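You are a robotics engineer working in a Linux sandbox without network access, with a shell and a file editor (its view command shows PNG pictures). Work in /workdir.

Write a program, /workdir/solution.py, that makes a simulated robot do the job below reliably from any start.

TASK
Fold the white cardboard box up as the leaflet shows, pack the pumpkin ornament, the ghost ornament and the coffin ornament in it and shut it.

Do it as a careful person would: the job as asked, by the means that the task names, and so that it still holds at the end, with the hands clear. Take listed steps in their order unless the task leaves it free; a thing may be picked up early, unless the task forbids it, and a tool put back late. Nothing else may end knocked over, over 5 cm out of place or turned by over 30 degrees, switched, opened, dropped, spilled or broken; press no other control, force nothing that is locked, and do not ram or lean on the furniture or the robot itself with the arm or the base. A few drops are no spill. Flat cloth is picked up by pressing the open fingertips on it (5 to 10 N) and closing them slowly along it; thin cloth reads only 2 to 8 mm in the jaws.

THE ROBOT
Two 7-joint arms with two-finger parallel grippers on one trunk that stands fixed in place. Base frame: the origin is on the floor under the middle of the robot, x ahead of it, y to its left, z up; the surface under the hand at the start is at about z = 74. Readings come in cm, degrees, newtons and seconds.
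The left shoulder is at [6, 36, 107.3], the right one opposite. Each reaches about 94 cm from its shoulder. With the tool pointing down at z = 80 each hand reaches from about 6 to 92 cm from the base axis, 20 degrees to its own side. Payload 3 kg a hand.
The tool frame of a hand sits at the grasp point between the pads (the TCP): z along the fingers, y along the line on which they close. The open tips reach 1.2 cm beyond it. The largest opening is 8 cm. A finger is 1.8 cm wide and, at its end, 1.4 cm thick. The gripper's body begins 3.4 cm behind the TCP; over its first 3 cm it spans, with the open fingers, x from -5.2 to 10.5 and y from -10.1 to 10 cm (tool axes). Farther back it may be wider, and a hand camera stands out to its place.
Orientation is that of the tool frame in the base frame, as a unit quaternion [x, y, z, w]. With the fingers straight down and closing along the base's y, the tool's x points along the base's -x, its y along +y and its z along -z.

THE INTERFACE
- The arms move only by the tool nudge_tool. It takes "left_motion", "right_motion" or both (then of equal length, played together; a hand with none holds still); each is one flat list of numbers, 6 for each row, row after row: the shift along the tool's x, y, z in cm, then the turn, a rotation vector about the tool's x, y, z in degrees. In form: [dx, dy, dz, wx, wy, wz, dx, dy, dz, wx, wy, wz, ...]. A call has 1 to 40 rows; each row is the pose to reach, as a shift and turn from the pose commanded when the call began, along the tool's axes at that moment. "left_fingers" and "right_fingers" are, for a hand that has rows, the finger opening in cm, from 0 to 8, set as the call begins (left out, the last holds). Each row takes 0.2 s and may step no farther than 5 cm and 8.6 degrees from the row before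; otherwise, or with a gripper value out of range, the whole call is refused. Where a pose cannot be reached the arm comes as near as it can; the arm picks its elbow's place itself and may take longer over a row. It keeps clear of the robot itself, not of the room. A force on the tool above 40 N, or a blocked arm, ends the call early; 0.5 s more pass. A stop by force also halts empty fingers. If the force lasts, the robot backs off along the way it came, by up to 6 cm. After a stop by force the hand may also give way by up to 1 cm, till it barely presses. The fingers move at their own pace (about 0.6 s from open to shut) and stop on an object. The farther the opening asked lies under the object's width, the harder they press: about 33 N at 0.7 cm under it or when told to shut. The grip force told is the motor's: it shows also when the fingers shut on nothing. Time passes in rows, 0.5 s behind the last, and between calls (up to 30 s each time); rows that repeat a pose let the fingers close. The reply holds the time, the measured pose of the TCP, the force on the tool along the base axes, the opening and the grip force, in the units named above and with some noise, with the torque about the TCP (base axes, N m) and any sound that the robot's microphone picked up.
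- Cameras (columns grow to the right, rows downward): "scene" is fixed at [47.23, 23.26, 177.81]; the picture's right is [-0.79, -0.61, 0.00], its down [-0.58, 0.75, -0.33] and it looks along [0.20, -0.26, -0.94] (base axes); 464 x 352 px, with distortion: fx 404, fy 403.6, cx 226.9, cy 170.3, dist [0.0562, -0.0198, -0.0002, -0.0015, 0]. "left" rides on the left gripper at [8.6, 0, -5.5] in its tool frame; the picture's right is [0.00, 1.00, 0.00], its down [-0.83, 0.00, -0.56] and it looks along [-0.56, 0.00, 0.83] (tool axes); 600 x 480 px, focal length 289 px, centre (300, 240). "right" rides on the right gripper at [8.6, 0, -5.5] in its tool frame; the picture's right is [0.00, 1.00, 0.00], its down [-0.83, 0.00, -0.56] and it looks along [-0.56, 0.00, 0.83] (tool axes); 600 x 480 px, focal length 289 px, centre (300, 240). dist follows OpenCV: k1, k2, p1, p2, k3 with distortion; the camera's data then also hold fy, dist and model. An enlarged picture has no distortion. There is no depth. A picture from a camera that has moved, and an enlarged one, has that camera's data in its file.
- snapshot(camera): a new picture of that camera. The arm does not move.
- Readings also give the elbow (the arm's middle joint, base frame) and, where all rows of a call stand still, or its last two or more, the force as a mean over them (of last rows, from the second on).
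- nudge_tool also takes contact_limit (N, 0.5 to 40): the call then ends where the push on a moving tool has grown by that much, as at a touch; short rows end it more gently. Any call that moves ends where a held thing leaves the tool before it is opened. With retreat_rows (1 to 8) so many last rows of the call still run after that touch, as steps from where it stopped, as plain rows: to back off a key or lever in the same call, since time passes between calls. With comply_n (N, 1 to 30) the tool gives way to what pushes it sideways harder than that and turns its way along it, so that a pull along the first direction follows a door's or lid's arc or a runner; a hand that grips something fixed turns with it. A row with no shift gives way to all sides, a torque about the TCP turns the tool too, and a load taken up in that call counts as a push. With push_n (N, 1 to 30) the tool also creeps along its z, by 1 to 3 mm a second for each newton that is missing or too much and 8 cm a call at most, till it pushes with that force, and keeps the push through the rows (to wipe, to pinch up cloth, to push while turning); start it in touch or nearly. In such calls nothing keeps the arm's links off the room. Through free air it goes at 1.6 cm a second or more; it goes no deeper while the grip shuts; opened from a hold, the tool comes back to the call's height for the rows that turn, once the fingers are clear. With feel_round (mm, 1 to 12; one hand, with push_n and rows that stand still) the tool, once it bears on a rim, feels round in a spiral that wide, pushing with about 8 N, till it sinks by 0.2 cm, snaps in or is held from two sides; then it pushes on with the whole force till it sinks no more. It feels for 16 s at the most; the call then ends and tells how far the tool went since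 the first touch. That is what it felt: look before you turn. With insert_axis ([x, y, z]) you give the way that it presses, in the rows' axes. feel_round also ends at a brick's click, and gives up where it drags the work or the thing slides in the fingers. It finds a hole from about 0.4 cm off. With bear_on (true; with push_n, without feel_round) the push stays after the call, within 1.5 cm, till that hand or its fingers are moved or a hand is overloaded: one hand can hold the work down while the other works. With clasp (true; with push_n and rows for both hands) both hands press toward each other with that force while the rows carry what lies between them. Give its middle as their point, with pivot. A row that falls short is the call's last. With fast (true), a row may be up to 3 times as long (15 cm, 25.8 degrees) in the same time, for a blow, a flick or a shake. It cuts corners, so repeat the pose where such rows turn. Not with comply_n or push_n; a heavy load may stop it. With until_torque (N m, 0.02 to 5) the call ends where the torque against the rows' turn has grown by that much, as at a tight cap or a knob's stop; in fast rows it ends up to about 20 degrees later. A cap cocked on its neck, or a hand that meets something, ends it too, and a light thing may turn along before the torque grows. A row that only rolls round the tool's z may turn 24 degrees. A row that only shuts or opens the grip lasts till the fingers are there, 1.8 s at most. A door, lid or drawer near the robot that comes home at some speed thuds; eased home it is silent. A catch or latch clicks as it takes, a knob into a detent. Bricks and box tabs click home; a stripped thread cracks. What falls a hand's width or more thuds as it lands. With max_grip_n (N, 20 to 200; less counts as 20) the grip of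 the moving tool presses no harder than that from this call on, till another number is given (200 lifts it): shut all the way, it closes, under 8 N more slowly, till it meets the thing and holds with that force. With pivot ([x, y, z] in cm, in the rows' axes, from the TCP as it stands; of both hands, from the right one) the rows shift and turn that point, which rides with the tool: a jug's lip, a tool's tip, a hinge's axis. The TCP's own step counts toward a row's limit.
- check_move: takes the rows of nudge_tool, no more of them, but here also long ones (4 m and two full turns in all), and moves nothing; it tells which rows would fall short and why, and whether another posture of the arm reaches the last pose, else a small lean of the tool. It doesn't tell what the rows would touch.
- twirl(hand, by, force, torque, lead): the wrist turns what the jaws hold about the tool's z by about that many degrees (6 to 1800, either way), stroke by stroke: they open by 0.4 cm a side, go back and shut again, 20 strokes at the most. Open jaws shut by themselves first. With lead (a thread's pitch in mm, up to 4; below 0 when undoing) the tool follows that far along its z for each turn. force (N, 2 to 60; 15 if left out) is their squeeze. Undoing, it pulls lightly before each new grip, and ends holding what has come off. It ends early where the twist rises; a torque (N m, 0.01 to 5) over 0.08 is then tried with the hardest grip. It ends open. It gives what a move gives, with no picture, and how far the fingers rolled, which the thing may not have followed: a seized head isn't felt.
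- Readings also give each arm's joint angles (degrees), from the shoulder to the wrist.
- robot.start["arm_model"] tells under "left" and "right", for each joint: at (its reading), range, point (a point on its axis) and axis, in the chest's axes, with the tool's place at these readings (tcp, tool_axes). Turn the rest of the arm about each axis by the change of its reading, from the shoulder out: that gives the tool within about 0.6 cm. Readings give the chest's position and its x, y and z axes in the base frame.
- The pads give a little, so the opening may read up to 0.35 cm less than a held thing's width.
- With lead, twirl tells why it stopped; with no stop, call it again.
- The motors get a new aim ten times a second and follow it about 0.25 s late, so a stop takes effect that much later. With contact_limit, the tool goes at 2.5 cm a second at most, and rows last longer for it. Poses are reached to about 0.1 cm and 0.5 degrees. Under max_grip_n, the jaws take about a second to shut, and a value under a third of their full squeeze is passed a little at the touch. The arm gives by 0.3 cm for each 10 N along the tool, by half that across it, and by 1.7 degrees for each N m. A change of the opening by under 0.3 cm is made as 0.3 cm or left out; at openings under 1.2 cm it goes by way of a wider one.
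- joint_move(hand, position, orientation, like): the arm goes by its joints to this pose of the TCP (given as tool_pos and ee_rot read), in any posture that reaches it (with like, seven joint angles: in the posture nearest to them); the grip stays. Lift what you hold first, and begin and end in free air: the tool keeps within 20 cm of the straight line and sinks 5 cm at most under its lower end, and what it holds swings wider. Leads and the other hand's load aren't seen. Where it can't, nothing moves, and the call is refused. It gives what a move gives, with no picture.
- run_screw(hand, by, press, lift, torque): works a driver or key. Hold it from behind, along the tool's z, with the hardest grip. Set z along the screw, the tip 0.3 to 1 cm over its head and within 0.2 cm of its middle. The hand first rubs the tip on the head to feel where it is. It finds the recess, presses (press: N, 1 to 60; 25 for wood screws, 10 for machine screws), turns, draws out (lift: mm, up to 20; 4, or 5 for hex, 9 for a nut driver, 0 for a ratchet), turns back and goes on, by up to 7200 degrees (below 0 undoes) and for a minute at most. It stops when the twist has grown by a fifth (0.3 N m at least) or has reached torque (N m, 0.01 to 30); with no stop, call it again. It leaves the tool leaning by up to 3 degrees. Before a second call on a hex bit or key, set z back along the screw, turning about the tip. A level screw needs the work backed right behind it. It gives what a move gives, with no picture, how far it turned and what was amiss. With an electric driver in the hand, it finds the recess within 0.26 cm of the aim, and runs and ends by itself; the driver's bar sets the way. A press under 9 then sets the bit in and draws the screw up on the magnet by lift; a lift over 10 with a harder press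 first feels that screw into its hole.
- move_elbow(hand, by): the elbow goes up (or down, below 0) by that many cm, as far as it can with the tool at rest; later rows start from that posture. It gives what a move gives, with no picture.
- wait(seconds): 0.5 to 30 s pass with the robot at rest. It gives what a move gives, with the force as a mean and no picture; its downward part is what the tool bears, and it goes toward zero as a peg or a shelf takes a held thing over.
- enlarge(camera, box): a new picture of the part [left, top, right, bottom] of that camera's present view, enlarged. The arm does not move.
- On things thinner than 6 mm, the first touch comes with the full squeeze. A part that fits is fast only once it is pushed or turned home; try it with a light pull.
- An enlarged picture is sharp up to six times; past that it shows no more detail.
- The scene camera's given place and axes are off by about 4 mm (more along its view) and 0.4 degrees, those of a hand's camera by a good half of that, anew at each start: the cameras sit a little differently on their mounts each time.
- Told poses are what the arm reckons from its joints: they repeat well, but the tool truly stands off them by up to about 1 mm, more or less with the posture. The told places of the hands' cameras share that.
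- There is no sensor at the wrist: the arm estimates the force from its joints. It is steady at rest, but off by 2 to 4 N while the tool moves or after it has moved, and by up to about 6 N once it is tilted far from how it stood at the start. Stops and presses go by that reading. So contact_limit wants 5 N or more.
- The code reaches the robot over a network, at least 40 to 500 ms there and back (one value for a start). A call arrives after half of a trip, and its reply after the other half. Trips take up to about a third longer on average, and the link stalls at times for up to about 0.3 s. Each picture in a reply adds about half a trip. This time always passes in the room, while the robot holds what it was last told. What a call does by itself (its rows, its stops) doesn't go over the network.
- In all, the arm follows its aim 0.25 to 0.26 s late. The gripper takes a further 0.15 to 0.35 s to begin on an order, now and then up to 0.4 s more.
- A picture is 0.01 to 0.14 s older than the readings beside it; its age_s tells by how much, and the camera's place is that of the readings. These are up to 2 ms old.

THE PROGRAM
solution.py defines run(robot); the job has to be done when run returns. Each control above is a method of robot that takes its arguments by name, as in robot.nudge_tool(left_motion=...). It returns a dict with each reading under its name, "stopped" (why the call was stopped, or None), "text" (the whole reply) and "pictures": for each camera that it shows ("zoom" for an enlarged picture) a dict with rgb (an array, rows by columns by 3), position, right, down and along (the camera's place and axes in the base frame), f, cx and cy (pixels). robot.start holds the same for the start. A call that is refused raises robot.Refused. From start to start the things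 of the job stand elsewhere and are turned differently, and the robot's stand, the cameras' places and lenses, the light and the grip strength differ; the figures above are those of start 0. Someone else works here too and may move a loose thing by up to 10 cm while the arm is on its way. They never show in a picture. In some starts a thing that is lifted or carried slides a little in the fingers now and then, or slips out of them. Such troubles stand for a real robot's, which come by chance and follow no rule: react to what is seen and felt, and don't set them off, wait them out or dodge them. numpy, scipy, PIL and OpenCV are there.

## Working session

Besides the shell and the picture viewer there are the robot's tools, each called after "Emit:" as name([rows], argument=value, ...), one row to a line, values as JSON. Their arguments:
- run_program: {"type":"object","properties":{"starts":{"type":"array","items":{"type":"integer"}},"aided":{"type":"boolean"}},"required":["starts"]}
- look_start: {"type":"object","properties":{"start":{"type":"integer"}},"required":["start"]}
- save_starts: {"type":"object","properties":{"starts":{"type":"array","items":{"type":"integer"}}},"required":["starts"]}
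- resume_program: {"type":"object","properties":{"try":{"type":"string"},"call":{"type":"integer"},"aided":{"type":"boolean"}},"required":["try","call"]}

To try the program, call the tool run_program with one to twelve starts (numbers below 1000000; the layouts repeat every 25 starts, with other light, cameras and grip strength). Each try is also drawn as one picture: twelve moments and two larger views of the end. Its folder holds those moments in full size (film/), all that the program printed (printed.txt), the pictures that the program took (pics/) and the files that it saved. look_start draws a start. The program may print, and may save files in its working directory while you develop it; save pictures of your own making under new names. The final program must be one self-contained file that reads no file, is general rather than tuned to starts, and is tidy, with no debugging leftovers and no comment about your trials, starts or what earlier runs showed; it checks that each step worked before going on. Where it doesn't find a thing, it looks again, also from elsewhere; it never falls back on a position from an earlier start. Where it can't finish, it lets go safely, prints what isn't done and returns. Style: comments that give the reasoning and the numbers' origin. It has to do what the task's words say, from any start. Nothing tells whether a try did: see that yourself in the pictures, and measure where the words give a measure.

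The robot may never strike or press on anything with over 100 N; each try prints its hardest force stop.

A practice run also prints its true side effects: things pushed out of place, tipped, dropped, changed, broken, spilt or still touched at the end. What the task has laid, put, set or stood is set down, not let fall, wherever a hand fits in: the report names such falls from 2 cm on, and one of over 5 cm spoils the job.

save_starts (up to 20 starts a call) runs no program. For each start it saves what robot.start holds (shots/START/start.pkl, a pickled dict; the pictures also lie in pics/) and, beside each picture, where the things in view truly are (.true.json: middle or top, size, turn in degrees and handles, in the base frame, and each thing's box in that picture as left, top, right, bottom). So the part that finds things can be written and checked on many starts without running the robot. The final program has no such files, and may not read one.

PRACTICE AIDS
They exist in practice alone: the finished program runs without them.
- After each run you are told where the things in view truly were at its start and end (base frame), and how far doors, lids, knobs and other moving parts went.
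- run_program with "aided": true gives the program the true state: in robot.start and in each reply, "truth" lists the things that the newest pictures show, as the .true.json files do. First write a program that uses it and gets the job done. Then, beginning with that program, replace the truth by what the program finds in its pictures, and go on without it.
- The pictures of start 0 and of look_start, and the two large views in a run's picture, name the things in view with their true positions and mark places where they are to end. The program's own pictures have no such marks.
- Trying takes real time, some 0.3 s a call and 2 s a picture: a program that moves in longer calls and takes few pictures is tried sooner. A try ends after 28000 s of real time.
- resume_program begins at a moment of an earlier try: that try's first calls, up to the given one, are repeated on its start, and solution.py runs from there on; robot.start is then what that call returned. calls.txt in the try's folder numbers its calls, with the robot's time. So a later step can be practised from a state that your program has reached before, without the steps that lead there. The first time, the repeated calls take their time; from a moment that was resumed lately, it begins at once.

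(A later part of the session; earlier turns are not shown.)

Emit:
run_program(starts=[111,112,114,115,117,119,121,123,124,163,170,172], aided=true)

```text
start 111: the program ran to its end; ended at 1493 s after 699 calls; force stops 2, the hardest at 40 N; side effects: none; picture: runs/057_start111/film.png
truly, at the start (base frame, cm): white cardboard box middle [67.1, 22.7, 74.1], turned 174.0 degrees; pumpkin ornament middle [58.1, -20.1, 75.8], turned -88.0 degrees; white cardboard box inside top [67.0, 22.5, 74.3], turned 174.0 degrees; ghost ornament middle [66.7, -19.8, 75.8], turned -88.0 degrees; coffin ornament middle [75.5, -19.5, 75.8], turned -88.0 degrees; white cardboard box right front ear middle [58.1, 34.4, 74.1], turned to -0.0 degrees (shut 90.0, open 0.0); white cardboard box right side middle [57.0, 23.8, 74.1], turned to -0.0 degrees (shut 90.0, open 0.0); white cardboard box front wall middle [68.2, 33.3, 74.1], turned to -0.0 degrees (shut 90.0, open 0.0); white cardboard box wall top middle [68.4, 36.1, 74.1], turned to -0.0 degrees (shut 90.0, open 0.0); white cardboard box inner wall middle [68.7, 38.8, 74.1], turned to 0.0 degrees (shut 90.0, open 0.0); white cardboard box right back ear middle [55.9, 13.2, 74.1], turned to 0.0 degrees (shut 90.0, open 0.0); white cardboard box left front ear middle [78.2, 32.4, 74.1], turned to -0.0 degrees (shut 90.0, open 0.0); white cardboard box back wall middle [66.0, 12.1, 74.1], turned to -0.0 degrees (shut 90.0, open 0.0); white cardboard box left side middle [77.1, 21.7, 74.1], turned to -0.0 degrees (shut 90.0, open 0.0); folded orange t-shirt middle [70.6, 54.6, 77.1], turned -89.0 degrees; white cardboard box left back ear middle [76.0, 11.2, 74.1], turned to 0.0 degrees (shut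 90.0, open 0.0)
truly, at the end (base frame, cm): white cardboard box inside top [59.0, 17.7, 74.3], turned 180.0 degrees; white cardboard box wall top middle [59.0, 25.8, 79.1], turned to 89.0 degrees (shut 90.0, open 0.0); white cardboard box front wall middle [59.0, 26.1, 76.6], turned to 89.4 degrees (shut 90.0, open 0.0); white cardboard box inner wall middle [59.0, 25.4, 76.6], turned to 90.2 degrees (shut 90.0, open 0.0); white cardboard box lid flap middle [59.0, 24.9, 76.6], turned to 85.7 degrees (shut 90.0, open 0.0); white cardboard box right side middle [51.3, 17.9, 76.6], turned to 89.5 degrees (shut 90.0, open 0.0); white cardboard box right lid wing middle [51.8, 17.5, 76.9], turned to 89.8 degrees (shut 90.0, open 0.0); white cardboard box lid middle [59.0, 17.2, 78.8], turned to 94.0 degrees (shut 90.0, open 0.0); folded orange t-shirt middle [70.6, 54.6, 77.1], turned -89.0 degrees; folded orange t-shirt middle [71.6, 55.0, 75.0], turned -91.0 degrees; white cardboard box left side middle [66.7, 17.9, 76.6], turned to 89.5 degrees (shut 90.0, open 0.0); ornament board middle [66.7, -19.8, 74.4], turned -88.0 degrees; white cardboard box back wall middle [59.0, 9.7, 76.6], turned to 87.5 degrees (shut 90.0, open 0.0)
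truly, parts that move: white cardboard box right front ear turns from 90 (shut) to 0 (open) degrees: -0 at the start, -12.7 to 158.9 on the way, 89.6 at the end; white cardboard box right side turns from 90 (shut) to 0 (open) degrees: -0 at the start, -0 to 142.3 on the way, 89.5 at the end; white cardboard box front wall turns from 90 (shut) to 0 (open) degrees: -0 at the start, -0 to 90.6 on the way, 89.4 at the end; white cardboard box wall top turns from 90 (shut) to 0 (open) degrees: -0 at the start, -0 to 98.2 on the way, 89 at the end; white cardboard box inner wall turns from 90 (shut) to 0 (open) degrees: 0 at the start, 0 to 106.1 on the way, 90.2 at the end; white cardboard box right back ear turns from 90 (shut) to 0 (open) degrees: 0 at the start, -13 to 159 on the way, 89.5 at the end; white cardboard box left front ear turns from 90 (shut) to 0 (open) degrees: -0 at the start, -10.2 to 155.3 on the way, 89.6 at the end; white cardboard box back wall turns from 90 (shut) to 0 (open) degrees: -0 at the start, -0.2 to 90.5 on the way, 87.5 at the end

start 112: the program ran to its end; ended at 780 s after 402 calls; force stops 1, the hardest at 40 N; side effects: none; picture: runs/057_start112/film.png
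truly, at the start (base frame, cm): white cardboard box middle [73.1, 16.3, 74.1], turned 151.0 degrees; pumpkin ornament middle [62.3, -21.7, 75.8], turned -99.0 degrees; white cardboard box inside top [73.0, 16.2, 74.3], turned 151.0 degrees; ghost ornament middle [70.8, -23.0, 75.8], turned -99.0 degrees; coffin ornament middle [79.4, -24.4, 75.8], turned -99.0 degrees; white cardboard box right side middle [64.2, 21.2, 74.1], turned to -0.0 degrees (shut 90.0, open 0.0); white cardboard box right back ear middle [59.2, 11.9, 74.1], turned to 0.0 degrees (shut 90.0, open 0.0); pumpkin lid middle [78.6, -36.5, 77.7], turned -90.0 degrees; ornament board middle [70.8, -23.0, 74.4], turned -99.0 degrees; white cardboard box back wall middle [68.0, 7.0, 74.1], turned to -0.0 degrees (shut 90.0, open 0.0); white cardboard box right front ear middle [69.4, 30.6, 74.1], turned to -0.0 degrees (shut 90.0, open 0.0); white cardboard box front wall middle [78.2, 25.7, 74.1], turned to -0.0 degrees (shut 90.0, open 0.0); white cardboard box left side middle [82.0, 11.5, 74.1], turned to -0.0 degrees (shut 90.0, open 0.0); white cardboard box wall top middle [79.6, 28.1, 74.1], turned to -0.0 degrees (shut 90.0, open 0.0); white cardboard box left back ear middle [76.9, 2.2, 74.1], turned to 0.0 degrees (shut 90.0, open 0.0); white cardboard box right lid wing middle [55.0, 2.3, 74.1], turned to 0.0 degrees (shut 90.0, open 0.0)
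truly, at the end (base frame, cm): white cardboard box middle [63.5, 20.2, 74.2], turned -179.0 degrees; pumpkin ornament middle [62.3, -21.7, 75.8], turned -99.0 degrees; white cardboard box inside top [63.5, 20.1, 74.3], turned -179.0 degrees; ghost ornament middle [70.8, -23.0, 75.8], turned -99.0 degrees; coffin ornament middle [79.4, -24.4, 75.8], turned -99.0 degrees; white cardboard box right front ear middle [58.7, 28.0, 76.6], turned to 89.6 degrees (shut 90.0, open 0.0); white cardboard box wall top middle [63.4, 28.1, 79.1], turned to 89.2 degrees (shut 90.0, open 0.0); white cardboard box right side middle [55.8, 20.2, 76.6], turned to 89.2 degrees (shut 90.0, open 0.0); white cardboard box front wall middle [63.4, 28.4, 76.6], turned to 89.4 degrees (shut 90.0, open 0.0); white cardboard box inner wall middle [63.4, 27.7, 76.6], turned to 90.0 degrees (shut 90.0, open 0.0); folded orange t-shirt middle [70.6, 54.6, 77.1], turned -89.0 degrees; white cardboard box right back ear middle [58.6, 12.4, 76.6], turned to 89.8 degrees (shut 90.0, open 0.0); folded orange t-shirt middle [71.6, 55.0, 75.0], turned -91.0 degrees
truly, parts that move: white cardboard box right side turns from 90 (shut) to 0 (open) degrees: -0 at the start, -0 to 143 on the way, 89.2 at the end; white cardboard box right back ear turns from 90 (shut) to 0 (open) degrees: 0 at the start, -14.4 to 157.6 on the way, 89.8 at the end; white cardboard box back wall turns from 90 (shut) to 0 (open) degrees: -0 at the start, -0.2 to 0.3 on the way, -0 at the end; white cardboard box right front ear turns from 90 (shut) to 0 (open) degrees: -0 at the start, -14.1 to 158.4 on the way, 89.6 at the end; white cardboard box front wall turns from 90 (shut) to 0 (open) degrees: -0 at the start, -0 to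 90.6 on the way, 89.4 at the end; white cardboard box left side turns from 90 (shut) to 0 (open) degrees: -0 at the start, -0 to 141.4 on the way, 89.2 at the end; white cardboard box wall top turns from 90 (shut) to 0 (open) degrees: -0 at the start, -0 to 97.6 on the way, 89.2 at the end; white cardboard box left back ear turns from 90 (shut) to 0 (open) degrees: 0 at the start, -11 to 155.4 on the way, 88.4 at the end

start 114: the program ran to its end; ended at 1381 s after 681 calls; force stops 2, the hardest at 40 N; side effects: none; picture: runs/057_start114/film.png
truly, at the start (base frame, cm): white cardboard box middle [65.5, 20.1, 74.1], turned 170.0 degrees; pumpkin ornament middle [63.8, -20.9, 75.8], turned -84.0 degrees; white cardboard box inside top [65.5, 19.9, 74.3], turned 170.0 degrees; ghost ornament middle [72.4, -20.0, 75.8], turned -84.0 degrees; coffin ornament middle [81.1, -19.1, 75.8], turned -84.0 degrees; white cardboard box right side middle [55.6, 21.9, 74.1], turned to -0.0 degrees (shut 90.0, open 0.0); white cardboard box right front ear middle [57.5, 32.5, 74.1], turned to -0.0 degrees (shut 90.0, open 0.0); white cardboard box right back ear middle [53.7, 11.5, 74.1], turned to 0.0 degrees (shut 90.0, open 0.0); white cardboard box front wall middle [67.5, 30.6, 74.1], turned to -0.0 degrees (shut 90.0, open 0.0); white cardboard box lid flap middle [60.0, -9.8, 74.1], turned to 0.0 degrees (shut 90.0, open 0.0); white cardboard box wall top middle [68.0, 33.3, 74.1], turned to -0.0 degrees (shut 90.0, open 0.0); ornament board middle [72.4, -20.0, 74.4], turned -84.0 degrees; white cardboard box back wall middle [63.6, 9.7, 74.1], turned to -0.0 degrees (shut 90.0, open 0.0); white cardboard box inner wall middle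 [68.5, 36.0, 74.1], turned to 0.0 degrees (shut 90.0, open 0.0); pumpkin lid middle [78.6, -36.5, 77.7], turned -90.0 degrees; white cardboard box right lid wing middle [52.8, 1.1, 74.1], turned to 0.0 degrees (shut 90.0, open 0.0)
truly, at the end (base frame, cm): white cardboard box middle [59.2, 17.5, 74.1], turned -180.0 degrees; white cardboard box inside top [59.2, 17.4, 74.3], turned -180.0 degrees; white cardboard box back wall middle [59.3, 9.3, 76.6], turned to 87.6 degrees (shut 90.0, open 0.0); white cardboard box right back ear middle [54.3, 9.7, 76.6], turned to 89.5 degrees (shut 90.0, open 0.0); white cardboard box lid middle [59.2, 16.8, 78.8], turned to 94.5 degrees (shut 90.0, open 0.0); white cardboard box wall top middle [59.2, 25.4, 79.1], turned to 88.6 degrees (shut 90.0, open 0.0); folded orange t-shirt middle [70.6, 54.6, 77.1], turned -89.0 degrees; white cardboard box front wall middle [59.2, 25.7, 76.6], turned to 89.4 degrees (shut 90.0, open 0.0); white cardboard box left lid wing middle [66.4, 17.1, 76.9], turned to 91.5 degrees (shut 90.0, open 0.0); white cardboard box right lid wing middle [52.0, 17.1, 76.9], turned to 89.7 degrees (shut 90.0, open 0.0); white cardboard box inner wall middle [59.2, 25.0, 76.6], turned to 90.6 degrees (shut 90.0, open 0.0); white cardboard box left side middle [66.9, 17.6, 76.6], turned to 89.6 degrees (shut 90.0, open 0.0); folded orange t-shirt middle [71.6, 55.0, 75.0], turned -91.0 degrees; white cardboard box lid flap middle [59.2, 24.6, 76.5], turned to 85.2 degrees (shut 90.0, open 0.0); white cardboard box right side middle [51.6, 17.5, 76.6], turned to 89.6 degrees (shut 90.0, open 0.0); ornament board middle [72.4, -20.0, 74.4], turned -84.0 degrees
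truly, parts that move: white cardboard box right side turns from 90 (shut) to 0 (open) degrees: -0 at the start, -0 to 143.8 on the way, 89.6 at the end; white cardboard box right front ear turns from 90 (shut) to 0 (open) degrees: -0 at the start, -16.7 to 159.2 on the way, 89.6 at the end; white cardboard box right back ear turns from 90 (shut) to 0 (open) degrees: 0 at the start, -17 to 157.3 on the way, 89.5 at the end; white cardboard box front wall turns from 90 (shut) to 0 (open) degrees: -0 at the start, -0 to 90.6 on the way, 89.4 at the end; white cardboard box lid flap turns from 90 (shut) to 0 (open) degrees: 0 at the start, 0 to 107.5 on the way, 85.2 at the end; white cardboard box wall top turns from 90 (shut) to 0 (open) degrees: -0 at the start, -0 to 98.3 on the way, 88.6 at the end; white cardboard box back wall turns from 90 (shut) to 0 (open) degrees: -0 at the start, -0.2 to 90.5 on the way, 87.6 at the end; white cardboard box inner wall turns from 90 (shut) to 0 (open) degrees: 0 at the start, 0 to 105.6 on the way, 90.6 at the end

start 115: the program ran to its end; ended at 1083 s after 550 calls; force stops 0; side effects: none; picture: runs/057_start115/film.png
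truly, at the start (base frame, cm): white cardboard box middle [65.0, 12.5, 74.1], turned 157.0 degrees; pumpkin ornament middle [60.4, -24.3, 75.8], turned -86.0 degrees; white cardboard box inside top [64.9, 12.4, 74.3], turned 157.0 degrees; ghost ornament middle [69.0, -23.7, 75.8], turned -86.0 degrees; coffin ornament middle [77.8, -23.1, 75.8], turned -86.0 degrees; white cardboard box right side middle [55.7, 16.5, 74.1], turned to -0.0 degrees (shut 90.0, open 0.0); white cardboard box front wall middle [69.2, 22.3, 74.1], turned to -0.0 degrees (shut 90.0, open 0.0); white cardboard box right front ear middle [60.0, 26.4, 74.1], turned to -0.0 degrees (shut 90.0, open 0.0); white cardboard box wall top middle [70.3, 24.8, 74.1], turned to -0.0 degrees (shut 90.0, open 0.0); white cardboard box right back ear middle [51.5, 6.8, 74.1], turned to 0.0 degrees (shut 90.0, open 0.0); white cardboard box back wall middle [60.7, 2.8, 74.1], turned to -0.0 degrees (shut 90.0, open 0.0); white cardboard box inner wall middle [71.4, 27.3, 74.1], turned to 0.0 degrees (shut 90.0, open 0.0); white cardboard box left side middle [74.2, 8.5, 74.1], turned to -0.0 degrees (shut 90.0, open 0.0); white cardboard box left front ear middle [78.5, 18.3, 74.1], turned to -0.0 degrees (shut 90.0, open 0.0); white cardboard box left back ear middle [70.0, -1.2, 74.1], turned to 0.0 degrees (shut 90.0, open 0.0); white cardboard box lid middle [56.7, -6.5, 74.1], turned to -0.0 degrees (shut 90.0, open 0.0)
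truly, at the end (base frame, cm): white cardboard box middle [62.5, 14.0, 74.1], turned 180.0 degrees; white cardboard box inside top [62.5, 13.8, 74.3], turned 180.0 degrees; white cardboard box wall top middle [62.5, 21.8, 79.1], turned to 88.4 degrees (shut 90.0, open 0.0); white cardboard box front wall middle [62.5, 22.2, 76.6], turned to 89.4 degrees (shut 90.0, open 0.0); white cardboard box lid flap middle [62.5, 21.0, 76.6], turned to 85.6 degrees (shut 90.0, open 0.0); white cardboard box right side middle [54.8, 14.0, 76.6], turned to 89.5 degrees (shut 90.0, open 0.0); folded orange t-shirt middle [70.6, 54.5, 77.1], turned -89.0 degrees; white cardboard box lid middle [62.5, 13.3, 78.8], turned to 94.1 degrees (shut 90.0, open 0.0); folded orange t-shirt middle [71.6, 54.9, 75.0], turned -91.0 degrees; ornament board middle [69.0, -23.7, 74.4], turned -86.0 degrees
truly, parts that move: white cardboard box right side turns from 90 (shut) to 0 (open) degrees: -0 at the start, -0 to 142.5 on the way, 89.5 at the end; white cardboard box front wall turns from 90 (shut) to 0 (open) degrees: -0 at the start, -0 to 90.6 on the way, 89.4 at the end; white cardboard box right front ear turns from 90 (shut) to 0 (open) degrees: -0 at the start, -13.1 to 158.1 on the way, 89.6 at the end; white cardboard box wall top turns from 90 (shut) to 0 (open) degrees: -0 at the start, -0 to 97.4 on the way, 88.4 at the end; white cardboard box right back ear turns from 90 (shut) to 0 (open) degrees: 0 at the start, -13.3 to 159.9 on the way, 89.5 at the end; white cardboard box back wall turns from 90 (shut) to 0 (open) degrees: -0 at the start, -0.3 to 90.5 on the way, 87.5 at the end; white cardboard box inner wall turns from 90 (shut) to 0 (open) degrees: 0 at the start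, 0 to 106.6 on the way, 90.8 at the end; white cardboard box left side turns from 90 (shut) to 0 (open) degrees: -0 at the start, -0 to 140.1 on the way, 89.5 at the end

start 117: the program ran to its end; ended at 1112 s after 597 calls; force stops 1, the hardest at 40 N; side effects: none; picture: runs/057_start117/film.png
truly, at the start (base frame, cm): white cardboard box middle [64.8, 13.9, 74.1], turned -149.0 degrees; pumpkin ornament middle [78.5, -32.6, 75.8], turned 77.0 degrees; white cardboard box inside top [64.9, 13.7, 74.3], turned -149.0 degrees; ghost ornament middle [70.1, -30.7, 75.8], turned 77.0 degrees; coffin ornament middle [61.6, -28.7, 75.8], turned 77.0 degrees; ornament board middle [70.1, -30.7, 74.4], turned 77.0 degrees; white cardboard box right side middle [56.1, 8.6, 74.1], turned to -0.0 degrees (shut 90.0, open 0.0); white cardboard box right front ear middle [50.5, 17.8, 74.1], turned to -0.0 degrees (shut 90.0, open 0.0); white cardboard box front wall middle [59.2, 22.9, 74.1], turned to -0.0 degrees (shut 90.0, open 0.0); white cardboard box wall top middle [57.8, 25.3, 74.1], turned to -0.0 degrees (shut 90.0, open 0.0); white cardboard box inner wall middle [56.3, 27.7, 74.1], turned to 0.0 degrees (shut 90.0, open 0.0); white cardboard box right back ear middle [61.7, -0.4, 74.1], turned to 0.0 degrees (shut 90.0, open 0.0); white cardboard box back wall middle [70.3, 4.8, 74.1], turned to -0.0 degrees (shut 90.0, open 0.0); white cardboard box left side middle [73.4, 19.2, 74.1], turned to -0.0 degrees (shut 90.0, open 0.0); white cardboard box right lid wing middle [68.0, -8.8, 74.1], turned to 0.0 degrees (shut 90.0, open 0.0); white cardboard box left front ear middle [67.8, 28.3, 74.1], turned to -0.0 degrees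 (shut 90.0, open 0.0)
truly, at the end (base frame, cm): white cardboard box middle [63.5, 9.2, 74.1], turned -180.0 degrees; white cardboard box inside top [63.5, 9.0, 74.3], turned -180.0 degrees; folded orange t-shirt middle [70.6, 44.6, 77.1], turned -89.0 degrees; white cardboard box wall top middle [63.5, 17.0, 79.1], turned to 88.4 degrees (shut 90.0, open 0.0); folded orange t-shirt middle [71.6, 45.0, 75.0], turned -91.0 degrees; white cardboard box front wall middle [63.5, 17.4, 76.6], turned to 89.4 degrees (shut 90.0, open 0.0); ornament board middle [70.2, -30.7, 74.4], turned 77.0 degrees; white cardboard box lid flap middle [63.5, 16.2, 76.6], turned to 85.6 degrees (shut 90.0, open 0.0); white cardboard box right side middle [55.9, 9.1, 76.6], turned to 89.5 degrees (shut 90.0, open 0.0)
truly, parts that move: white cardboard box right side turns from 90 (shut) to 0 (open) degrees: -0 at the start, -0 to 141.6 on the way, 89.5 at the end; white cardboard box right front ear turns from 90 (shut) to 0 (open) degrees: -0 at the start, -11.2 to 156.8 on the way, 89.6 at the end; white cardboard box front wall turns from 90 (shut) to 0 (open) degrees: -0 at the start, -0 to 90.6 on the way, 89.4 at the end; white cardboard box wall top turns from 90 (shut) to 0 (open) degrees: -0 at the start, -0 to 97.4 on the way, 88.4 at the end; white cardboard box inner wall turns from 90 (shut) to 0 (open) degrees: 0 at the start, 0 to 105.7 on the way, 90.8 at the end; white cardboard box right back ear turns from 90 (shut) to 0 (open) degrees: 0 at the start, -11.4 to 156.2 on the way, 89.5 at the end; white cardboard box back wall turns from 90 (shut) to 0 (open) degrees: -0 at the start, -0.2 to 90.5 on the way, 87.5 at the end; white cardboard box left side turns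 from 90 (shut) to 0 (open) degrees: -0 at the start, -0 to 140.2 on the way, 89.5 at the end

start 119: the program ran to its end; ended at 1040 s after 542 calls; force stops 0; side effects: none; picture: runs/057_start119/film.png
truly, at the start (base frame, cm): white cardboard box middle [69.5, 10.5, 74.1], turned 146.0 degrees; pumpkin ornament middle [55.3, -29.2, 75.8], turned -79.0 degrees; white cardboard box inside top [69.4, 10.3, 74.3], turned 146.0 degrees; ghost ornament middle [63.7, -27.6, 75.8], turned -79.0 degrees; coffin ornament middle [72.3, -25.9, 75.8], turned -79.0 degrees; ornament board middle [63.7, -27.6, 74.4], turned -79.0 degrees; white cardboard box lid flap middle [52.8, -14.8, 74.1], turned to 0.0 degrees (shut 90.0, open 0.0); white cardboard box right side middle [61.1, 16.1, 74.1], turned to -0.0 degrees (shut 90.0, open 0.0); white cardboard box right back ear middle [55.3, 7.2, 74.1], turned to 0.0 degrees (shut 90.0, open 0.0); white cardboard box left lid wing middle [65.5, -12.1, 74.1], turned to 0.0 degrees (shut 90.0, open 0.0); pumpkin lid middle [78.6, -41.5, 77.7], turned -90.0 degrees; white cardboard box right front ear middle [67.0, 25.0, 74.1], turned to -0.0 degrees (shut 90.0, open 0.0); white cardboard box lid middle [58.1, -6.8, 74.1], turned to -0.0 degrees (shut 90.0, open 0.0); white cardboard box back wall middle [63.7, 1.6, 74.1], turned to -0.0 degrees (shut 90.0, open 0.0); white cardboard box right lid wing middle [50.3, -2.0, 74.1], turned to 0.0 degrees (shut 90.0, open 0.0); white cardboard box front wall middle [75.4, 19.3, 74.1], turned to -0.0 degrees (shut 90.0, open 0.0)
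truly, at the end (base frame, cm): white cardboard box inside top [63.5, 12.1, 74.3], turned -180.0 degrees; ornament board middle [63.7, -27.6, 74.4], turned -79.0 degrees; white cardboard box wall top middle [63.4, 20.1, 79.1], turned to 89.0 degrees (shut 90.0, open 0.0); white cardboard box front wall middle [63.4, 20.5, 76.6], turned to 89.4 degrees (shut 90.0, open 0.0); folded orange t-shirt middle [70.6, 49.6, 77.1], turned -89.0 degrees; white cardboard box lid flap middle [63.4, 19.3, 76.5], turned to 85.4 degrees (shut 90.0, open 0.0); white cardboard box right side middle [55.8, 12.2, 76.6], turned to 89.6 degrees (shut 90.0, open 0.0); white cardboard box right lid wing middle [56.3, 11.8, 76.9], turned to 89.5 degrees (shut 90.0, open 0.0); folded orange t-shirt middle [71.6, 50.0, 75.0], turned -91.0 degrees; white cardboard box lid middle [63.5, 11.6, 78.8], turned to 94.4 degrees (shut 90.0, open 0.0)
truly, parts that move: white cardboard box lid flap turns from 90 (shut) to 0 (open) degrees: 0 at the start, 0 to 111.4 on the way, 85.4 at the end; white cardboard box right side turns from 90 (shut) to 0 (open) degrees: -0 at the start, -0 to 141.5 on the way, 89.6 at the end; white cardboard box right back ear turns from 90 (shut) to 0 (open) degrees: 0 at the start, -11.4 to 157.2 on the way, 89.5 at the end; white cardboard box left lid wing turns from 90 (shut) to 0 (open) degrees: 0 at the start, 0 to 159.4 on the way, 92.8 at the end; white cardboard box right front ear turns from 90 (shut) to 0 (open) degrees: -0 at the start, -11.1 to 157.8 on the way, 89.6 at the end; white cardboard box lid turns from 90 (shut) to 0 (open) degrees: -0 at the start, -0.6 to 94.4 on the way, 94.4 at the end; white cardboard box back wall turns from 90 (shut) to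 0 (open) degrees: -0 at the start, -0.6 to 90.5 on the way, 87.6 at the end; white cardboard box right lid wing turns from 90 (shut) to 0 (open) degrees: 0 at the start, 0 to 162.6 on the way, 89.5 at the end

start 121: the program ran to its end; ended at 1058 s after 544 calls; force stops 0; side effects: none; picture: runs/057_start121/film.png
truly, at the start (base frame, cm): white cardboard box middle [62.7, 15.2, 74.1], turned 159.0 degrees; pumpkin ornament middle [58.3, -27.6, 75.8], turned -72.0 degrees; white cardboard box inside top [62.6, 15.0, 74.3], turned 159.0 degrees; ghost ornament middle [66.5, -24.9, 75.8], turned -72.0 degrees; coffin ornament middle [74.9, -22.1, 75.8], turned -72.0 degrees; white cardboard box front wall middle [66.4, 25.1, 74.1], turned to -0.0 degrees (shut 90.0, open 0.0); white cardboard box right side middle [53.2, 18.8, 74.1], turned to -0.0 degrees (shut 90.0, open 0.0); white cardboard box wall top middle [67.4, 27.7, 74.1], turned to -0.0 degrees (shut 90.0, open 0.0); white cardboard box right front ear middle [57.0, 28.8, 74.1], turned to -0.0 degrees (shut 90.0, open 0.0); white cardboard box inner wall middle [68.4, 30.3, 74.1], turned to -0.0 degrees (shut 90.0, open 0.0); white cardboard box left side middle [72.1, 11.6, 74.1], turned to -0.0 degrees (shut 90.0, open 0.0); white cardboard box left front ear middle [75.9, 21.7, 74.1], turned to -0.0 degrees (shut 90.0, open 0.0); white cardboard box back wall middle [58.9, 5.2, 74.1], turned to -0.0 degrees (shut 90.0, open 0.0); white cardboard box right back ear middle [49.5, 8.9, 74.1], turned to 0.0 degrees (shut 90.0, open 0.0); white cardboard box left back ear middle [68.4, 1.7, 74.1], turned to 0.0 degrees (shut 90.0, open 0.0); white cardboard box lid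 flap middle [51.9, -13.2, 74.1], turned to 0.0 degrees (shut 90.0, open 0.0)
truly, at the end (base frame, cm): white cardboard box middle [61.1, 15.6, 74.1], turned 180.0 degrees; white cardboard box inside top [61.1, 15.4, 74.3], turned 180.0 degrees; white cardboard box wall top middle [61.2, 23.4, 79.1], turned to 87.5 degrees (shut 90.0, open 0.0); white cardboard box front wall middle [61.2, 23.7, 76.6], turned to 89.4 degrees (shut 90.0, open 0.0); white cardboard box inner wall middle [61.2, 23.0, 76.7], turned to 91.7 degrees (shut 90.0, open 0.0); white cardboard box lid flap middle [61.2, 22.6, 76.6], turned to 86.5 degrees (shut 90.0, open 0.0); white cardboard box right side middle [53.5, 15.6, 76.6], turned to 89.4 degrees (shut 90.0, open 0.0); white cardboard box right lid wing middle [53.9, 15.2, 76.9], turned to 89.5 degrees (shut 90.0, open 0.0); folded orange t-shirt middle [70.6, 49.6, 77.1], turned -89.0 degrees; white cardboard box lid middle [61.1, 14.9, 78.8], turned to 93.4 degrees (shut 90.0, open 0.0); ornament board middle [66.5, -24.9, 74.4], turned -72.0 degrees; folded orange t-shirt middle [71.6, 50.0, 75.0], turned -91.0 degrees
truly, parts that move: white cardboard box front wall turns from 90 (shut) to 0 (open) degrees: -0 at the start, -0 to 90.6 on the way, 89.4 at the end; white cardboard box right side turns from 90 (shut) to 0 (open) degrees: -0 at the start, -0 to 143.2 on the way, 89.4 at the end; white cardboard box wall top turns from 90 (shut) to 0 (open) degrees: -0 at the start, -0 to 90.8 on the way, 87.5 at the end; white cardboard box right front ear turns from 90 (shut) to 0 (open) degrees: -0 at the start, -14.6 to 159.1 on the way, 89.6 at the end; white cardboard box inner wall turns from 90 (shut) to 0 (open) degrees: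 -0 at the start, -0 to 110.3 on the way, 91.7 at the end; white cardboard box left side turns from 90 (shut) to 0 (open) degrees: -0 at the start, -0 to 140.4 on the way, 89.4 at the end; white cardboard box left front ear turns from 90 (shut) to 0 (open) degrees: -0 at the start, -8.7 to 156.6 on the way, 89.6 at the end; white cardboard box back wall turns from 90 (shut) to 0 (open) degrees: -0 at the start, -0.6 to 90.5 on the way, 88.3 at the end

start 123: the program ran to its end; ended at 1064 s after 540 calls; force stops 0; side effects: none; picture: runs/057_start123/film.png
truly, at the start (base frame, cm): white cardboard box middle [70.9, 19.7, 74.1], turned -174.0 degrees; pumpkin ornament middle [59.5, -18.3, 75.8], turned -104.0 degrees; white cardboard box inside top [70.9, 19.6, 74.3], turned -174.0 degrees; ghost ornament middle [67.9, -20.4, 75.8], turned -104.0 degrees; coffin ornament middle [76.4, -22.5, 75.8], turned -104.0 degrees; white cardboard box right front ear middle [59.8, 29.4, 74.1], turned to -0.0 degrees (shut 90.0, open 0.0); ornament board middle [67.9, -20.4, 74.4], turned -104.0 degrees; white cardboard box right side middle [60.9, 18.7, 74.1], turned to -0.0 degrees (shut 90.0, open 0.0); white cardboard box right back ear middle [62.0, 8.2, 74.1], turned to 0.0 degrees (shut 90.0, open 0.0); white cardboard box front wall middle [69.8, 30.3, 74.1], turned to -0.0 degrees (shut 90.0, open 0.0); white cardboard box right lid wing middle [64.1, -2.1, 74.1], turned to 0.0 degrees (shut 90.0, open 0.0); white cardboard box wall top middle [69.5, 33.1, 74.1], turned to -0.0 degrees (shut 90.0, open 0.0); white cardboard box lid flap middle [74.1, -10.5, 74.1], turned to 0.0 degrees (shut 90.0, open 0.0); white cardboard box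 inner wall middle [69.3, 35.8, 74.1], turned to 0.0 degrees (shut 90.0, open 0.0); pumpkin lid middle [78.6, -36.5, 77.7], turned -90.0 degrees; white cardboard box back wall middle [72.0, 9.2, 74.1], turned to -0.0 degrees (shut 90.0, open 0.0)
truly, at the end (base frame, cm): white cardboard box middle [58.9, 19.4, 74.1], turned 180.0 degrees; white cardboard box inside top [58.9, 19.2, 74.3], turned 180.0 degrees; white cardboard box wall top middle [58.9, 27.3, 79.1], turned to 88.7 degrees (shut 90.0, open 0.0); white cardboard box front wall middle [58.9, 27.6, 76.6], turned to 89.4 degrees (shut 90.0, open 0.0); white cardboard box right side middle [51.2, 19.4, 76.6], turned to 89.6 degrees (shut 90.0, open 0.0); white cardboard box lid flap middle [58.9, 26.4, 76.5], turned to 85.0 degrees (shut 90.0, open 0.0); white cardboard box right lid wing middle [51.7, 19.0, 76.9], turned to 89.7 degrees (shut 90.0, open 0.0); white cardboard box lid middle [58.9, 18.7, 78.8], turned to 94.6 degrees (shut 90.0, open 0.0); folded orange t-shirt middle [70.6, 54.6, 77.1], turned -89.0 degrees; white cardboard box left side middle [66.6, 19.4, 76.6], turned to 89.6 degrees (shut 90.0, open 0.0); white cardboard box back wall middle [58.8, 11.1, 76.6], turned to 87.6 degrees (shut 90.0, open 0.0); ornament board middle [67.9, -20.4, 74.4], turned -104.0 degrees
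truly, parts that move: white cardboard box right front ear turns from 90 (shut) to 0 (open) degrees: -0 at the start, -13.4 to 158.4 on the way, 89.6 at the end; white cardboard box right side turns from 90 (shut) to 0 (open) degrees: -0 at the start, -0 to 142.6 on the way, 89.6 at the end; white cardboard box right back ear turns from 90 (shut) to 0 (open) degrees: 0 at the start, -13.6 to 158.6 on the way, 89.5 at the end; white cardboard box front wall turns from 90 (shut) to 0 (open) degrees: -0 at the start, -0 to 90.6 on the way, 89.4 at the end; white cardboard box right lid wing turns from 90 (shut) to 0 (open) degrees: 0 at the start, 0 to 161.7 on the way, 89.7 at the end; white cardboard box wall top turns from 90 (shut) to 0 (open) degrees: -0 at the start, -0 to 97.5 on the way, 88.7 at the end; white cardboard box lid flap turns from 90 (shut) to 0 (open) degrees: 0 at the start, 0 to 112.3 on the way, 85 at the end; white cardboard box inner wall turns from 90 (shut) to 0 (open) degrees: 0 at the start, 0 to 106 on the way, 90.5 at the end

start 124: the program ran to its end; ended at 1173 s after 592 calls; force stops 0; side effects: none; picture: runs/057_start124/film.png
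truly, at the start (base frame, cm): white cardboard box middle [65.1, 20.4, 74.1], turned 164.0 degrees; pumpkin ornament middle [58.2, -24.9, 75.8], turned -91.0 degrees; white cardboard box inside top [65.0, 20.3, 74.3], turned 164.0 degrees; ghost ornament middle [66.8, -25.0, 75.8], turned -91.0 degrees; coffin ornament middle [75.6, -25.1, 75.8], turned -91.0 degrees; ornament board middle [66.8, -25.0, 74.4], turned -91.0 degrees; pumpkin lid middle [78.6, -36.5, 77.7], turned -90.0 degrees; white cardboard box right side middle [55.4, 23.3, 74.1], turned to -0.0 degrees (shut 90.0, open 0.0); white cardboard box back wall middle [62.1, 10.2, 74.1], turned to -0.0 degrees (shut 90.0, open 0.0); white cardboard box lid flap middle [56.5, -8.7, 74.1], turned to 0.0 degrees (shut 90.0, open 0.0); white cardboard box right back ear middle [52.4, 13.1, 74.1], turned to 0.0 degrees (shut 90.0, open 0.0); white cardboard box front wall middle [68.1, 30.6, 74.1], turned to -0.0 degrees (shut 90.0, open 0.0); white cardboard box right front ear middle [58.4, 33.6, 74.1], turned to -0.0 degrees (shut 90.0, open 0.0); white cardboard box left side middle [74.8, 17.6, 74.1], turned to -0.0 degrees (shut 90.0, open 0.0); plywood bat middle [85.8, -36.5, 77.6], turned -90.0 degrees; white cardboard box wall top middle [68.8, 33.3, 74.1], turned to -0.0 degrees (shut 90.0, open 0.0)
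truly, at the end (base frame, cm): white cardboard box inside top [63.5, 12.4, 74.3], turned 180.0 degrees; white cardboard box wall top middle [63.5, 20.4, 79.1], turned to 88.0 degrees (shut 90.0, open 0.0); white cardboard box front wall middle [63.5, 20.7, 76.6], turned to 89.4 degrees (shut 90.0, open 0.0); white cardboard box inner wall middle [63.5, 20.0, 76.7], turned to 91.2 degrees (shut 90.0, open 0.0); white cardboard box lid flap middle [63.5, 19.6, 76.5], turned to 85.2 degrees (shut 90.0, open 0.0); white cardboard box right side middle [55.8, 12.6, 76.6], turned to 89.6 degrees (shut 90.0, open 0.0); white cardboard box right lid wing middle [56.3, 12.1, 76.9], turned to 89.9 degrees (shut 90.0, open 0.0); ornament board middle [66.8, -25.0, 74.4], turned -91.0 degrees; folded orange t-shirt middle [70.6, 54.6, 77.1], turned -89.0 degrees; folded orange t-shirt middle [71.6, 55.0, 75.0], turned -91.0 degrees; white cardboard box lid middle [63.5, 11.9, 78.8], turned to 94.5 degrees (shut 90.0, open 0.0)
truly, parts that move: white cardboard box right side turns from 90 (shut) to 0 (open) degrees: -0 at the start, -0 to 137.5 on the way, 89.6 at the end; white cardboard box back wall turns from 90 (shut) to 0 (open) degrees: -0 at the start, -0.4 to 90.5 on the way, 87.6 at the end; white cardboard box lid flap turns from 90 (shut) to 0 (open) degrees: 0 at the start, 0 to 108.5 on the way, 85.2 at the end; white cardboard box right back ear turns from 90 (shut) to 0 (open) degrees: 0 at the start, -4.3 to 155.7 on the way, 89.5 at the end; white cardboard box front wall turns from 90 (shut) to 0 (open) degrees: -0 at the start, -0 to 90.6 on the way, 89.4 at the end; white cardboard box right front ear turns from 90 (shut) to 0 (open) degrees: -0 at the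 start, -4.1 to 157.6 on the way, 89.7 at the end; white cardboard box left side turns from 90 (shut) to 0 (open) degrees: -0 at the start, -0 to 140.6 on the way, 89.6 at the end; white cardboard box wall top turns from 90 (shut) to 0 (open) degrees: -0 at the start, -0 to 97.2 on the way, 88 at the end

start 163: the program ran to its end; ended at 970 s after 493 calls; force stops 4, the hardest at 40 N; side effects: order box lid is still touched; picture: runs/057_start163/film.png
truly, at the start (base frame, cm): white cardboard box middle [71.7, 7.2, 74.1], turned 1.0 degrees; pumpkin ornament middle [60.6, -19.1, 75.8], turned -83.0 degrees; white cardboard box inside top [71.7, 7.4, 74.3], turned 1.0 degrees; ghost ornament middle [69.2, -18.1, 75.8], turned -83.0 degrees; coffin ornament middle [77.9, -17.0, 75.8], turned -83.0 degrees; white cardboard box left back ear middle [61.5, 17.7, 74.1], turned to 0.0 degrees (shut 90.0, open 0.0); white cardboard box left lid wing middle [62.4, 28.2, 74.1], turned to 0.0 degrees (shut 90.0, open 0.0); white cardboard box back wall middle [71.6, 17.9, 74.1], turned to -0.0 degrees (shut 90.0, open 0.0); white cardboard box lid middle [71.5, 28.0, 74.1], turned to 0.0 degrees (shut 90.0, open 0.0); white cardboard box left side middle [61.6, 7.1, 74.1], turned to -0.0 degrees (shut 90.0, open 0.0); white cardboard box lid flap middle [71.4, 37.6, 74.1], turned to 0.0 degrees (shut 90.0, open 0.0); white cardboard box right lid wing middle [80.6, 28.4, 74.1], turned to 0.0 degrees (shut 90.0, open 0.0); white cardboard box right back ear middle [81.7, 17.9, 74.1], turned to 0.0 degrees (shut 90.0, open 0.0); pumpkin lid middle [78.6, -36.5, 77.7], turned -90.0 degrees; white cardboard box left front ear middle [61.7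, -3.6, 74.1], turned to -0.0 degrees (shut 90.0, open 0.0); ornament board middle [69.2, -18.1, 74.4], turned -83.0 degrees
truly, at the end (base frame, cm): white cardboard box middle [63.6, 0.2, 74.2], turned -2.0 degrees; pumpkin ornament middle [60.6, -19.1, 75.8], turned -83.0 degrees; white cardboard box inside top [63.6, 0.4, 74.3], turned -2.0 degrees; ghost ornament middle [69.2, -18.1, 75.8], turned -83.0 degrees; coffin ornament middle [77.9, -17.0, 75.8], turned -83.0 degrees; white cardboard box lid middle [64.4, 20.9, 74.1], turned to 0.0 degrees (shut 90.0, open 0.0); white cardboard box left lid wing middle [55.3, 21.6, 74.2], turned to 0.2 degrees (shut 90.0, open 0.0); white cardboard box back wall middle [64.0, 10.9, 74.2], turned to -0.0 degrees (shut 90.0, open 0.0); white cardboard box right lid wing middle [71.5, 21.0, 76.0], turned to 94.5 degrees (shut 90.0, open 0.0); white cardboard box right back ear middle [68.8, 7.9, 76.6], turned to 88.9 degrees (shut 90.0, open 0.0); white cardboard box lid flap middle [64.8, 30.6, 74.2], turned to 0.1 degrees (shut 90.0, open 0.0); white cardboard box left side middle [55.9, 0.5, 76.6], turned to 89.0 degrees (shut 90.0, open 0.0); white cardboard box right side middle [71.3, -0.1, 76.6], turned to 89.0 degrees (shut 90.0, open 0.0); white cardboard box wall top middle [63.3, -7.6, 79.1], turned to 85.8 degrees (shut 90.0, open 0.0); white cardboard box front wall middle [63.3, -7.9, 76.6], turned to 89.4 degrees (shut 90.0, open 0.0); ornament board middle [69.2, -18.1, 74.4], turned -83.0 degrees
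truly, parts that move: white cardboard box left back ear turns from 90 (shut) to 0 (open) degrees: 0 at the start, -11.8 to 158.1 on the way, 90.2 at the end; white cardboard box left lid wing turns from 90 (shut) to 0 (open) degrees: 0 at the start, 0 to 1.5 on the way, 0.2 at the end; white cardboard box back wall turns from 90 (shut) to 0 (open) degrees: -0 at the start, -0.6 to 0.4 on the way, -0 at the end; white cardboard box lid turns from 90 (shut) to 0 (open) degrees: 0 at the start, -0.2 to 0.3 on the way, 0 at the end; white cardboard box left side turns from 90 (shut) to 0 (open) degrees: -0 at the start, -0 to 141.8 on the way, 89 at the end; white cardboard box lid flap turns from 90 (shut) to 0 (open) degrees: 0 at the start, 0 to 0.1 on the way, 0.1 at the end; white cardboard box right lid wing turns from 90 (shut) to 0 (open) degrees: 0 at the start, 0 to 161 on the way, 94.5 at the end; white cardboard box right back ear turns from 90 (shut) to 0 (open) degrees: 0 at the start, -6.3 to 156.1 on the way, 88.9 at the end

start 170: the program ran to its end; ended at 689 s after 358 calls; force stops 0; side effects: none; picture: runs/057_start170/film.png
truly, at the start (base frame, cm): white cardboard box middle [68.1, 6.1, 74.1], turned 43.0 degrees; pumpkin ornament middle [78.6, -20.7, 75.8], turned 91.0 degrees; white cardboard box inside top [68.0, 6.2, 74.3], turned 43.0 degrees; ghost ornament middle [70.0, -20.9, 75.8], turned 91.0 degrees; coffin ornament middle [61.2, -21.0, 75.8], turned 91.0 degrees; white cardboard box lid middle [53.9, 21.2, 74.1], turned to -0.0 degrees (shut 90.0, open 0.0); white cardboard box left lid wing middle [47.1, 15.2, 74.1], turned to 0.0 degrees (shut 90.0, open 0.0); white cardboard box lid flap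 middle [47.3, 28.2, 74.1], turned to -0.0 degrees (shut 90.0, open 0.0); white cardboard box right lid wing middle [60.3, 27.6, 74.1], turned to 0.0 degrees (shut 90.0, open 0.0); white cardboard box back wall middle [60.8, 13.8, 74.1], turned to -0.0 degrees (shut 90.0, open 0.0); white cardboard box left back ear middle [53.5, 6.9, 74.1], turned to 0.0 degrees (shut 90.0, open 0.0); white cardboard box right back ear middle [68.2, 20.7, 74.1], turned to 0.0 degrees (shut 90.0, open 0.0); white cardboard box left side middle [60.7, -0.9, 74.1], turned to 0.0 degrees (shut 90.0, open 0.0); white cardboard box right side middle [75.5, 13.0, 74.1], turned to -0.0 degrees (shut 90.0, open 0.0); white cardboard box front wall middle [75.4, -1.7, 74.1], turned to -0.0 degrees (shut 90.0, open 0.0); ornament board middle [70.0, -20.9, 74.4], turned 91.0 degrees
truly, at the end (base frame, cm): white cardboard box middle [59.6, 9.3, 74.2], turned -1.0 degrees; pumpkin ornament middle [78.6, -20.7, 75.8], turned 91.0 degrees; white cardboard box inside top [59.6, 9.4, 74.3], turned -1.0 degrees; ghost ornament middle [70.0, -20.9, 75.8], turned 91.0 degrees; coffin ornament middle [61.2, -21.0, 75.8], turned 91.0 degrees; white cardboard box left lid wing middle [51.0, 30.5, 74.2], turned to 0.0 degrees (shut 90.0, open 0.0); white cardboard box lid flap middle [60.3, 39.6, 74.1], turned to 0.0 degrees (shut 90.0, open 0.0); white cardboard box lid middle [60.1, 30.0, 74.1], turned to 0.0 degrees (shut 90.0, open 0.0); white cardboard box left back ear middle [54.5, 17.2, 76.9], turned to 89.7 degrees (shut 90.0, open 0.0); white cardboard box back wall middle [59.8, 19.9, 74.2], turned to -0.0 degrees (shut 90.0, open 0.0); white cardboard box left side middle [51.6, 9.4, 76.6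], turned to 82.6 degrees (shut 90.0, open 0.0); folded orange t-shirt middle [70.6, 54.6, 77.1], turned -89.0 degrees; white cardboard box right lid wing middle [69.1, 30.1, 74.2], turned to 0.1 degrees (shut 90.0, open 0.0); white cardboard box right back ear middle [65.0, 17.0, 76.9], turned to 90.3 degrees (shut 90.0, open 0.0); folded orange t-shirt middle [71.6, 55.0, 75.0], turned -91.0 degrees
truly, parts that move: white cardboard box lid turns from 90 (shut) to 0 (open) degrees: -0 at the start, -0 to 0.2 on the way, 0 at the end; white cardboard box left lid wing turns from 90 (shut) to 0 (open) degrees: 0 at the start, 0 to 0 on the way, 0 at the end; white cardboard box lid flap turns from 90 (shut) to 0 (open) degrees: -0 at the start, -0 to -0 on the way, 0 at the end; white cardboard box right lid wing turns from 90 (shut) to 0 (open) degrees: 0 at the start, 0 to 0.1 on the way, 0.1 at the end; white cardboard box back wall turns from 90 (shut) to 0 (open) degrees: -0 at the start, -0.1 to 0.3 on the way, -0 at the end; white cardboard box left back ear turns from 90 (shut) to 0 (open) degrees: 0 at the start, -10 to 156.9 on the way, 89.7 at the end; white cardboard box right back ear turns from 90 (shut) to 0 (open) degrees: 0 at the start, -8.6 to 156.4 on the way, 90.3 at the end; white cardboard box left side turns from 90 (shut) to 0 (open) degrees: 0 at the start, 0 to 140.9 on the way, 82.6 at the end

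start 172: the program ran to its end; ended at 1047 s after 535 calls; force stops 0; side effects: none; picture: runs/057_start172/film.png
truly, at the start (base frame, cm): white cardboard box middle [71.0, 11.6, 74.1], turned 18.0 degrees; pumpkin ornament middle [64.0, -24.3, 75.8], turned -68.0 degrees; white cardboard box inside top [70.9, 11.8, 74.3], turned 18.0 degrees; ghost ornament middle [72.0, -21.2, 75.8], turned -68.0 degrees; coffin ornament middle [80.2, -17.9, 75.8], turned -68.0 degrees; white cardboard box left back ear middle [58.0, 18.4, 74.1], turned to 0.0 degrees (shut 90.0, open 0.0); white cardboard box left lid wing middle [55.7, 28.7, 74.1], turned to 0.0 degrees (shut 90.0, open 0.0); white cardboard box back wall middle [67.6, 21.7, 74.1], turned to -0.0 degrees (shut 90.0, open 0.0); white cardboard box lid middle [64.4, 31.3, 74.1], turned to 0.0 degrees (shut 90.0, open 0.0); white cardboard box left side middle [61.4, 8.4, 74.1], turned to -0.0 degrees (shut 90.0, open 0.0); ornament board middle [72.0, -21.2, 74.4], turned -68.0 degrees; white cardboard box lid flap middle [61.3, 40.4, 74.1], turned to 0.0 degrees (shut 90.0, open 0.0); white cardboard box right back ear middle [77.2, 24.8, 74.1], turned to 0.0 degrees (shut 90.0, open 0.0); white cardboard box right lid wing middle [72.9, 34.5, 74.1], turned to 0.0 degrees (shut 90.0, open 0.0); white cardboard box left front ear middle [64.8, -1.8, 74.1], turned to -0.0 degrees (shut 90.0, open 0.0); white cardboard box right side middle [80.6, 14.8, 74.1], turned to -0.0 degrees (shut 90.0, open 0.0)
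truly, at the end (base frame, cm): white cardboard box middle [63.8, -2.2, 74.1], turned 0.0 degrees; white cardboard box inside top [63.8, -2.1, 74.3], turned 0.0 degrees; folded orange t-shirt middle [70.6, 54.6, 77.1], turned -89.0 degrees; folded orange t-shirt middle [71.6, 55.0, 75.0], turned -91.0 degrees
truly, parts that move: white cardboard box left back ear turns from 90 (shut) to 0 (open) degrees: 0 at the start, -12.9 to 157.6 on the way, 89.5 at the end; white cardboard box left lid wing turns from 90 (shut) to 0 (open) degrees: 0 at the start, 0 to 161.2 on the way, 89.5 at the end; white cardboard box back wall turns from 90 (shut) to 0 (open) degrees: -0 at the start, -0.6 to 90.5 on the way, 87.6 at the end; white cardboard box lid turns from 90 (shut) to 0 (open) degrees: 0 at the start, -0.6 to 94.3 on the way, 94.3 at the end; white cardboard box left side turns from 90 (shut) to 0 (open) degrees: -0 at the start, -0 to 142.3 on the way, 89.5 at the end; white cardboard box lid flap turns from 90 (shut) to 0 (open) degrees: 0 at the start, 0 to 109.6 on the way, 85.4 at the end; white cardboard box right back ear turns from 90 (shut) to 0 (open) degrees: 0 at the start, -8.5 to 159 on the way, 89.5 at the end; white cardboard box right lid wing turns from 90 (shut) to 0 (open) degrees: 0 at the start, 0 to 159.6 on the way, 92.7 at the end
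```

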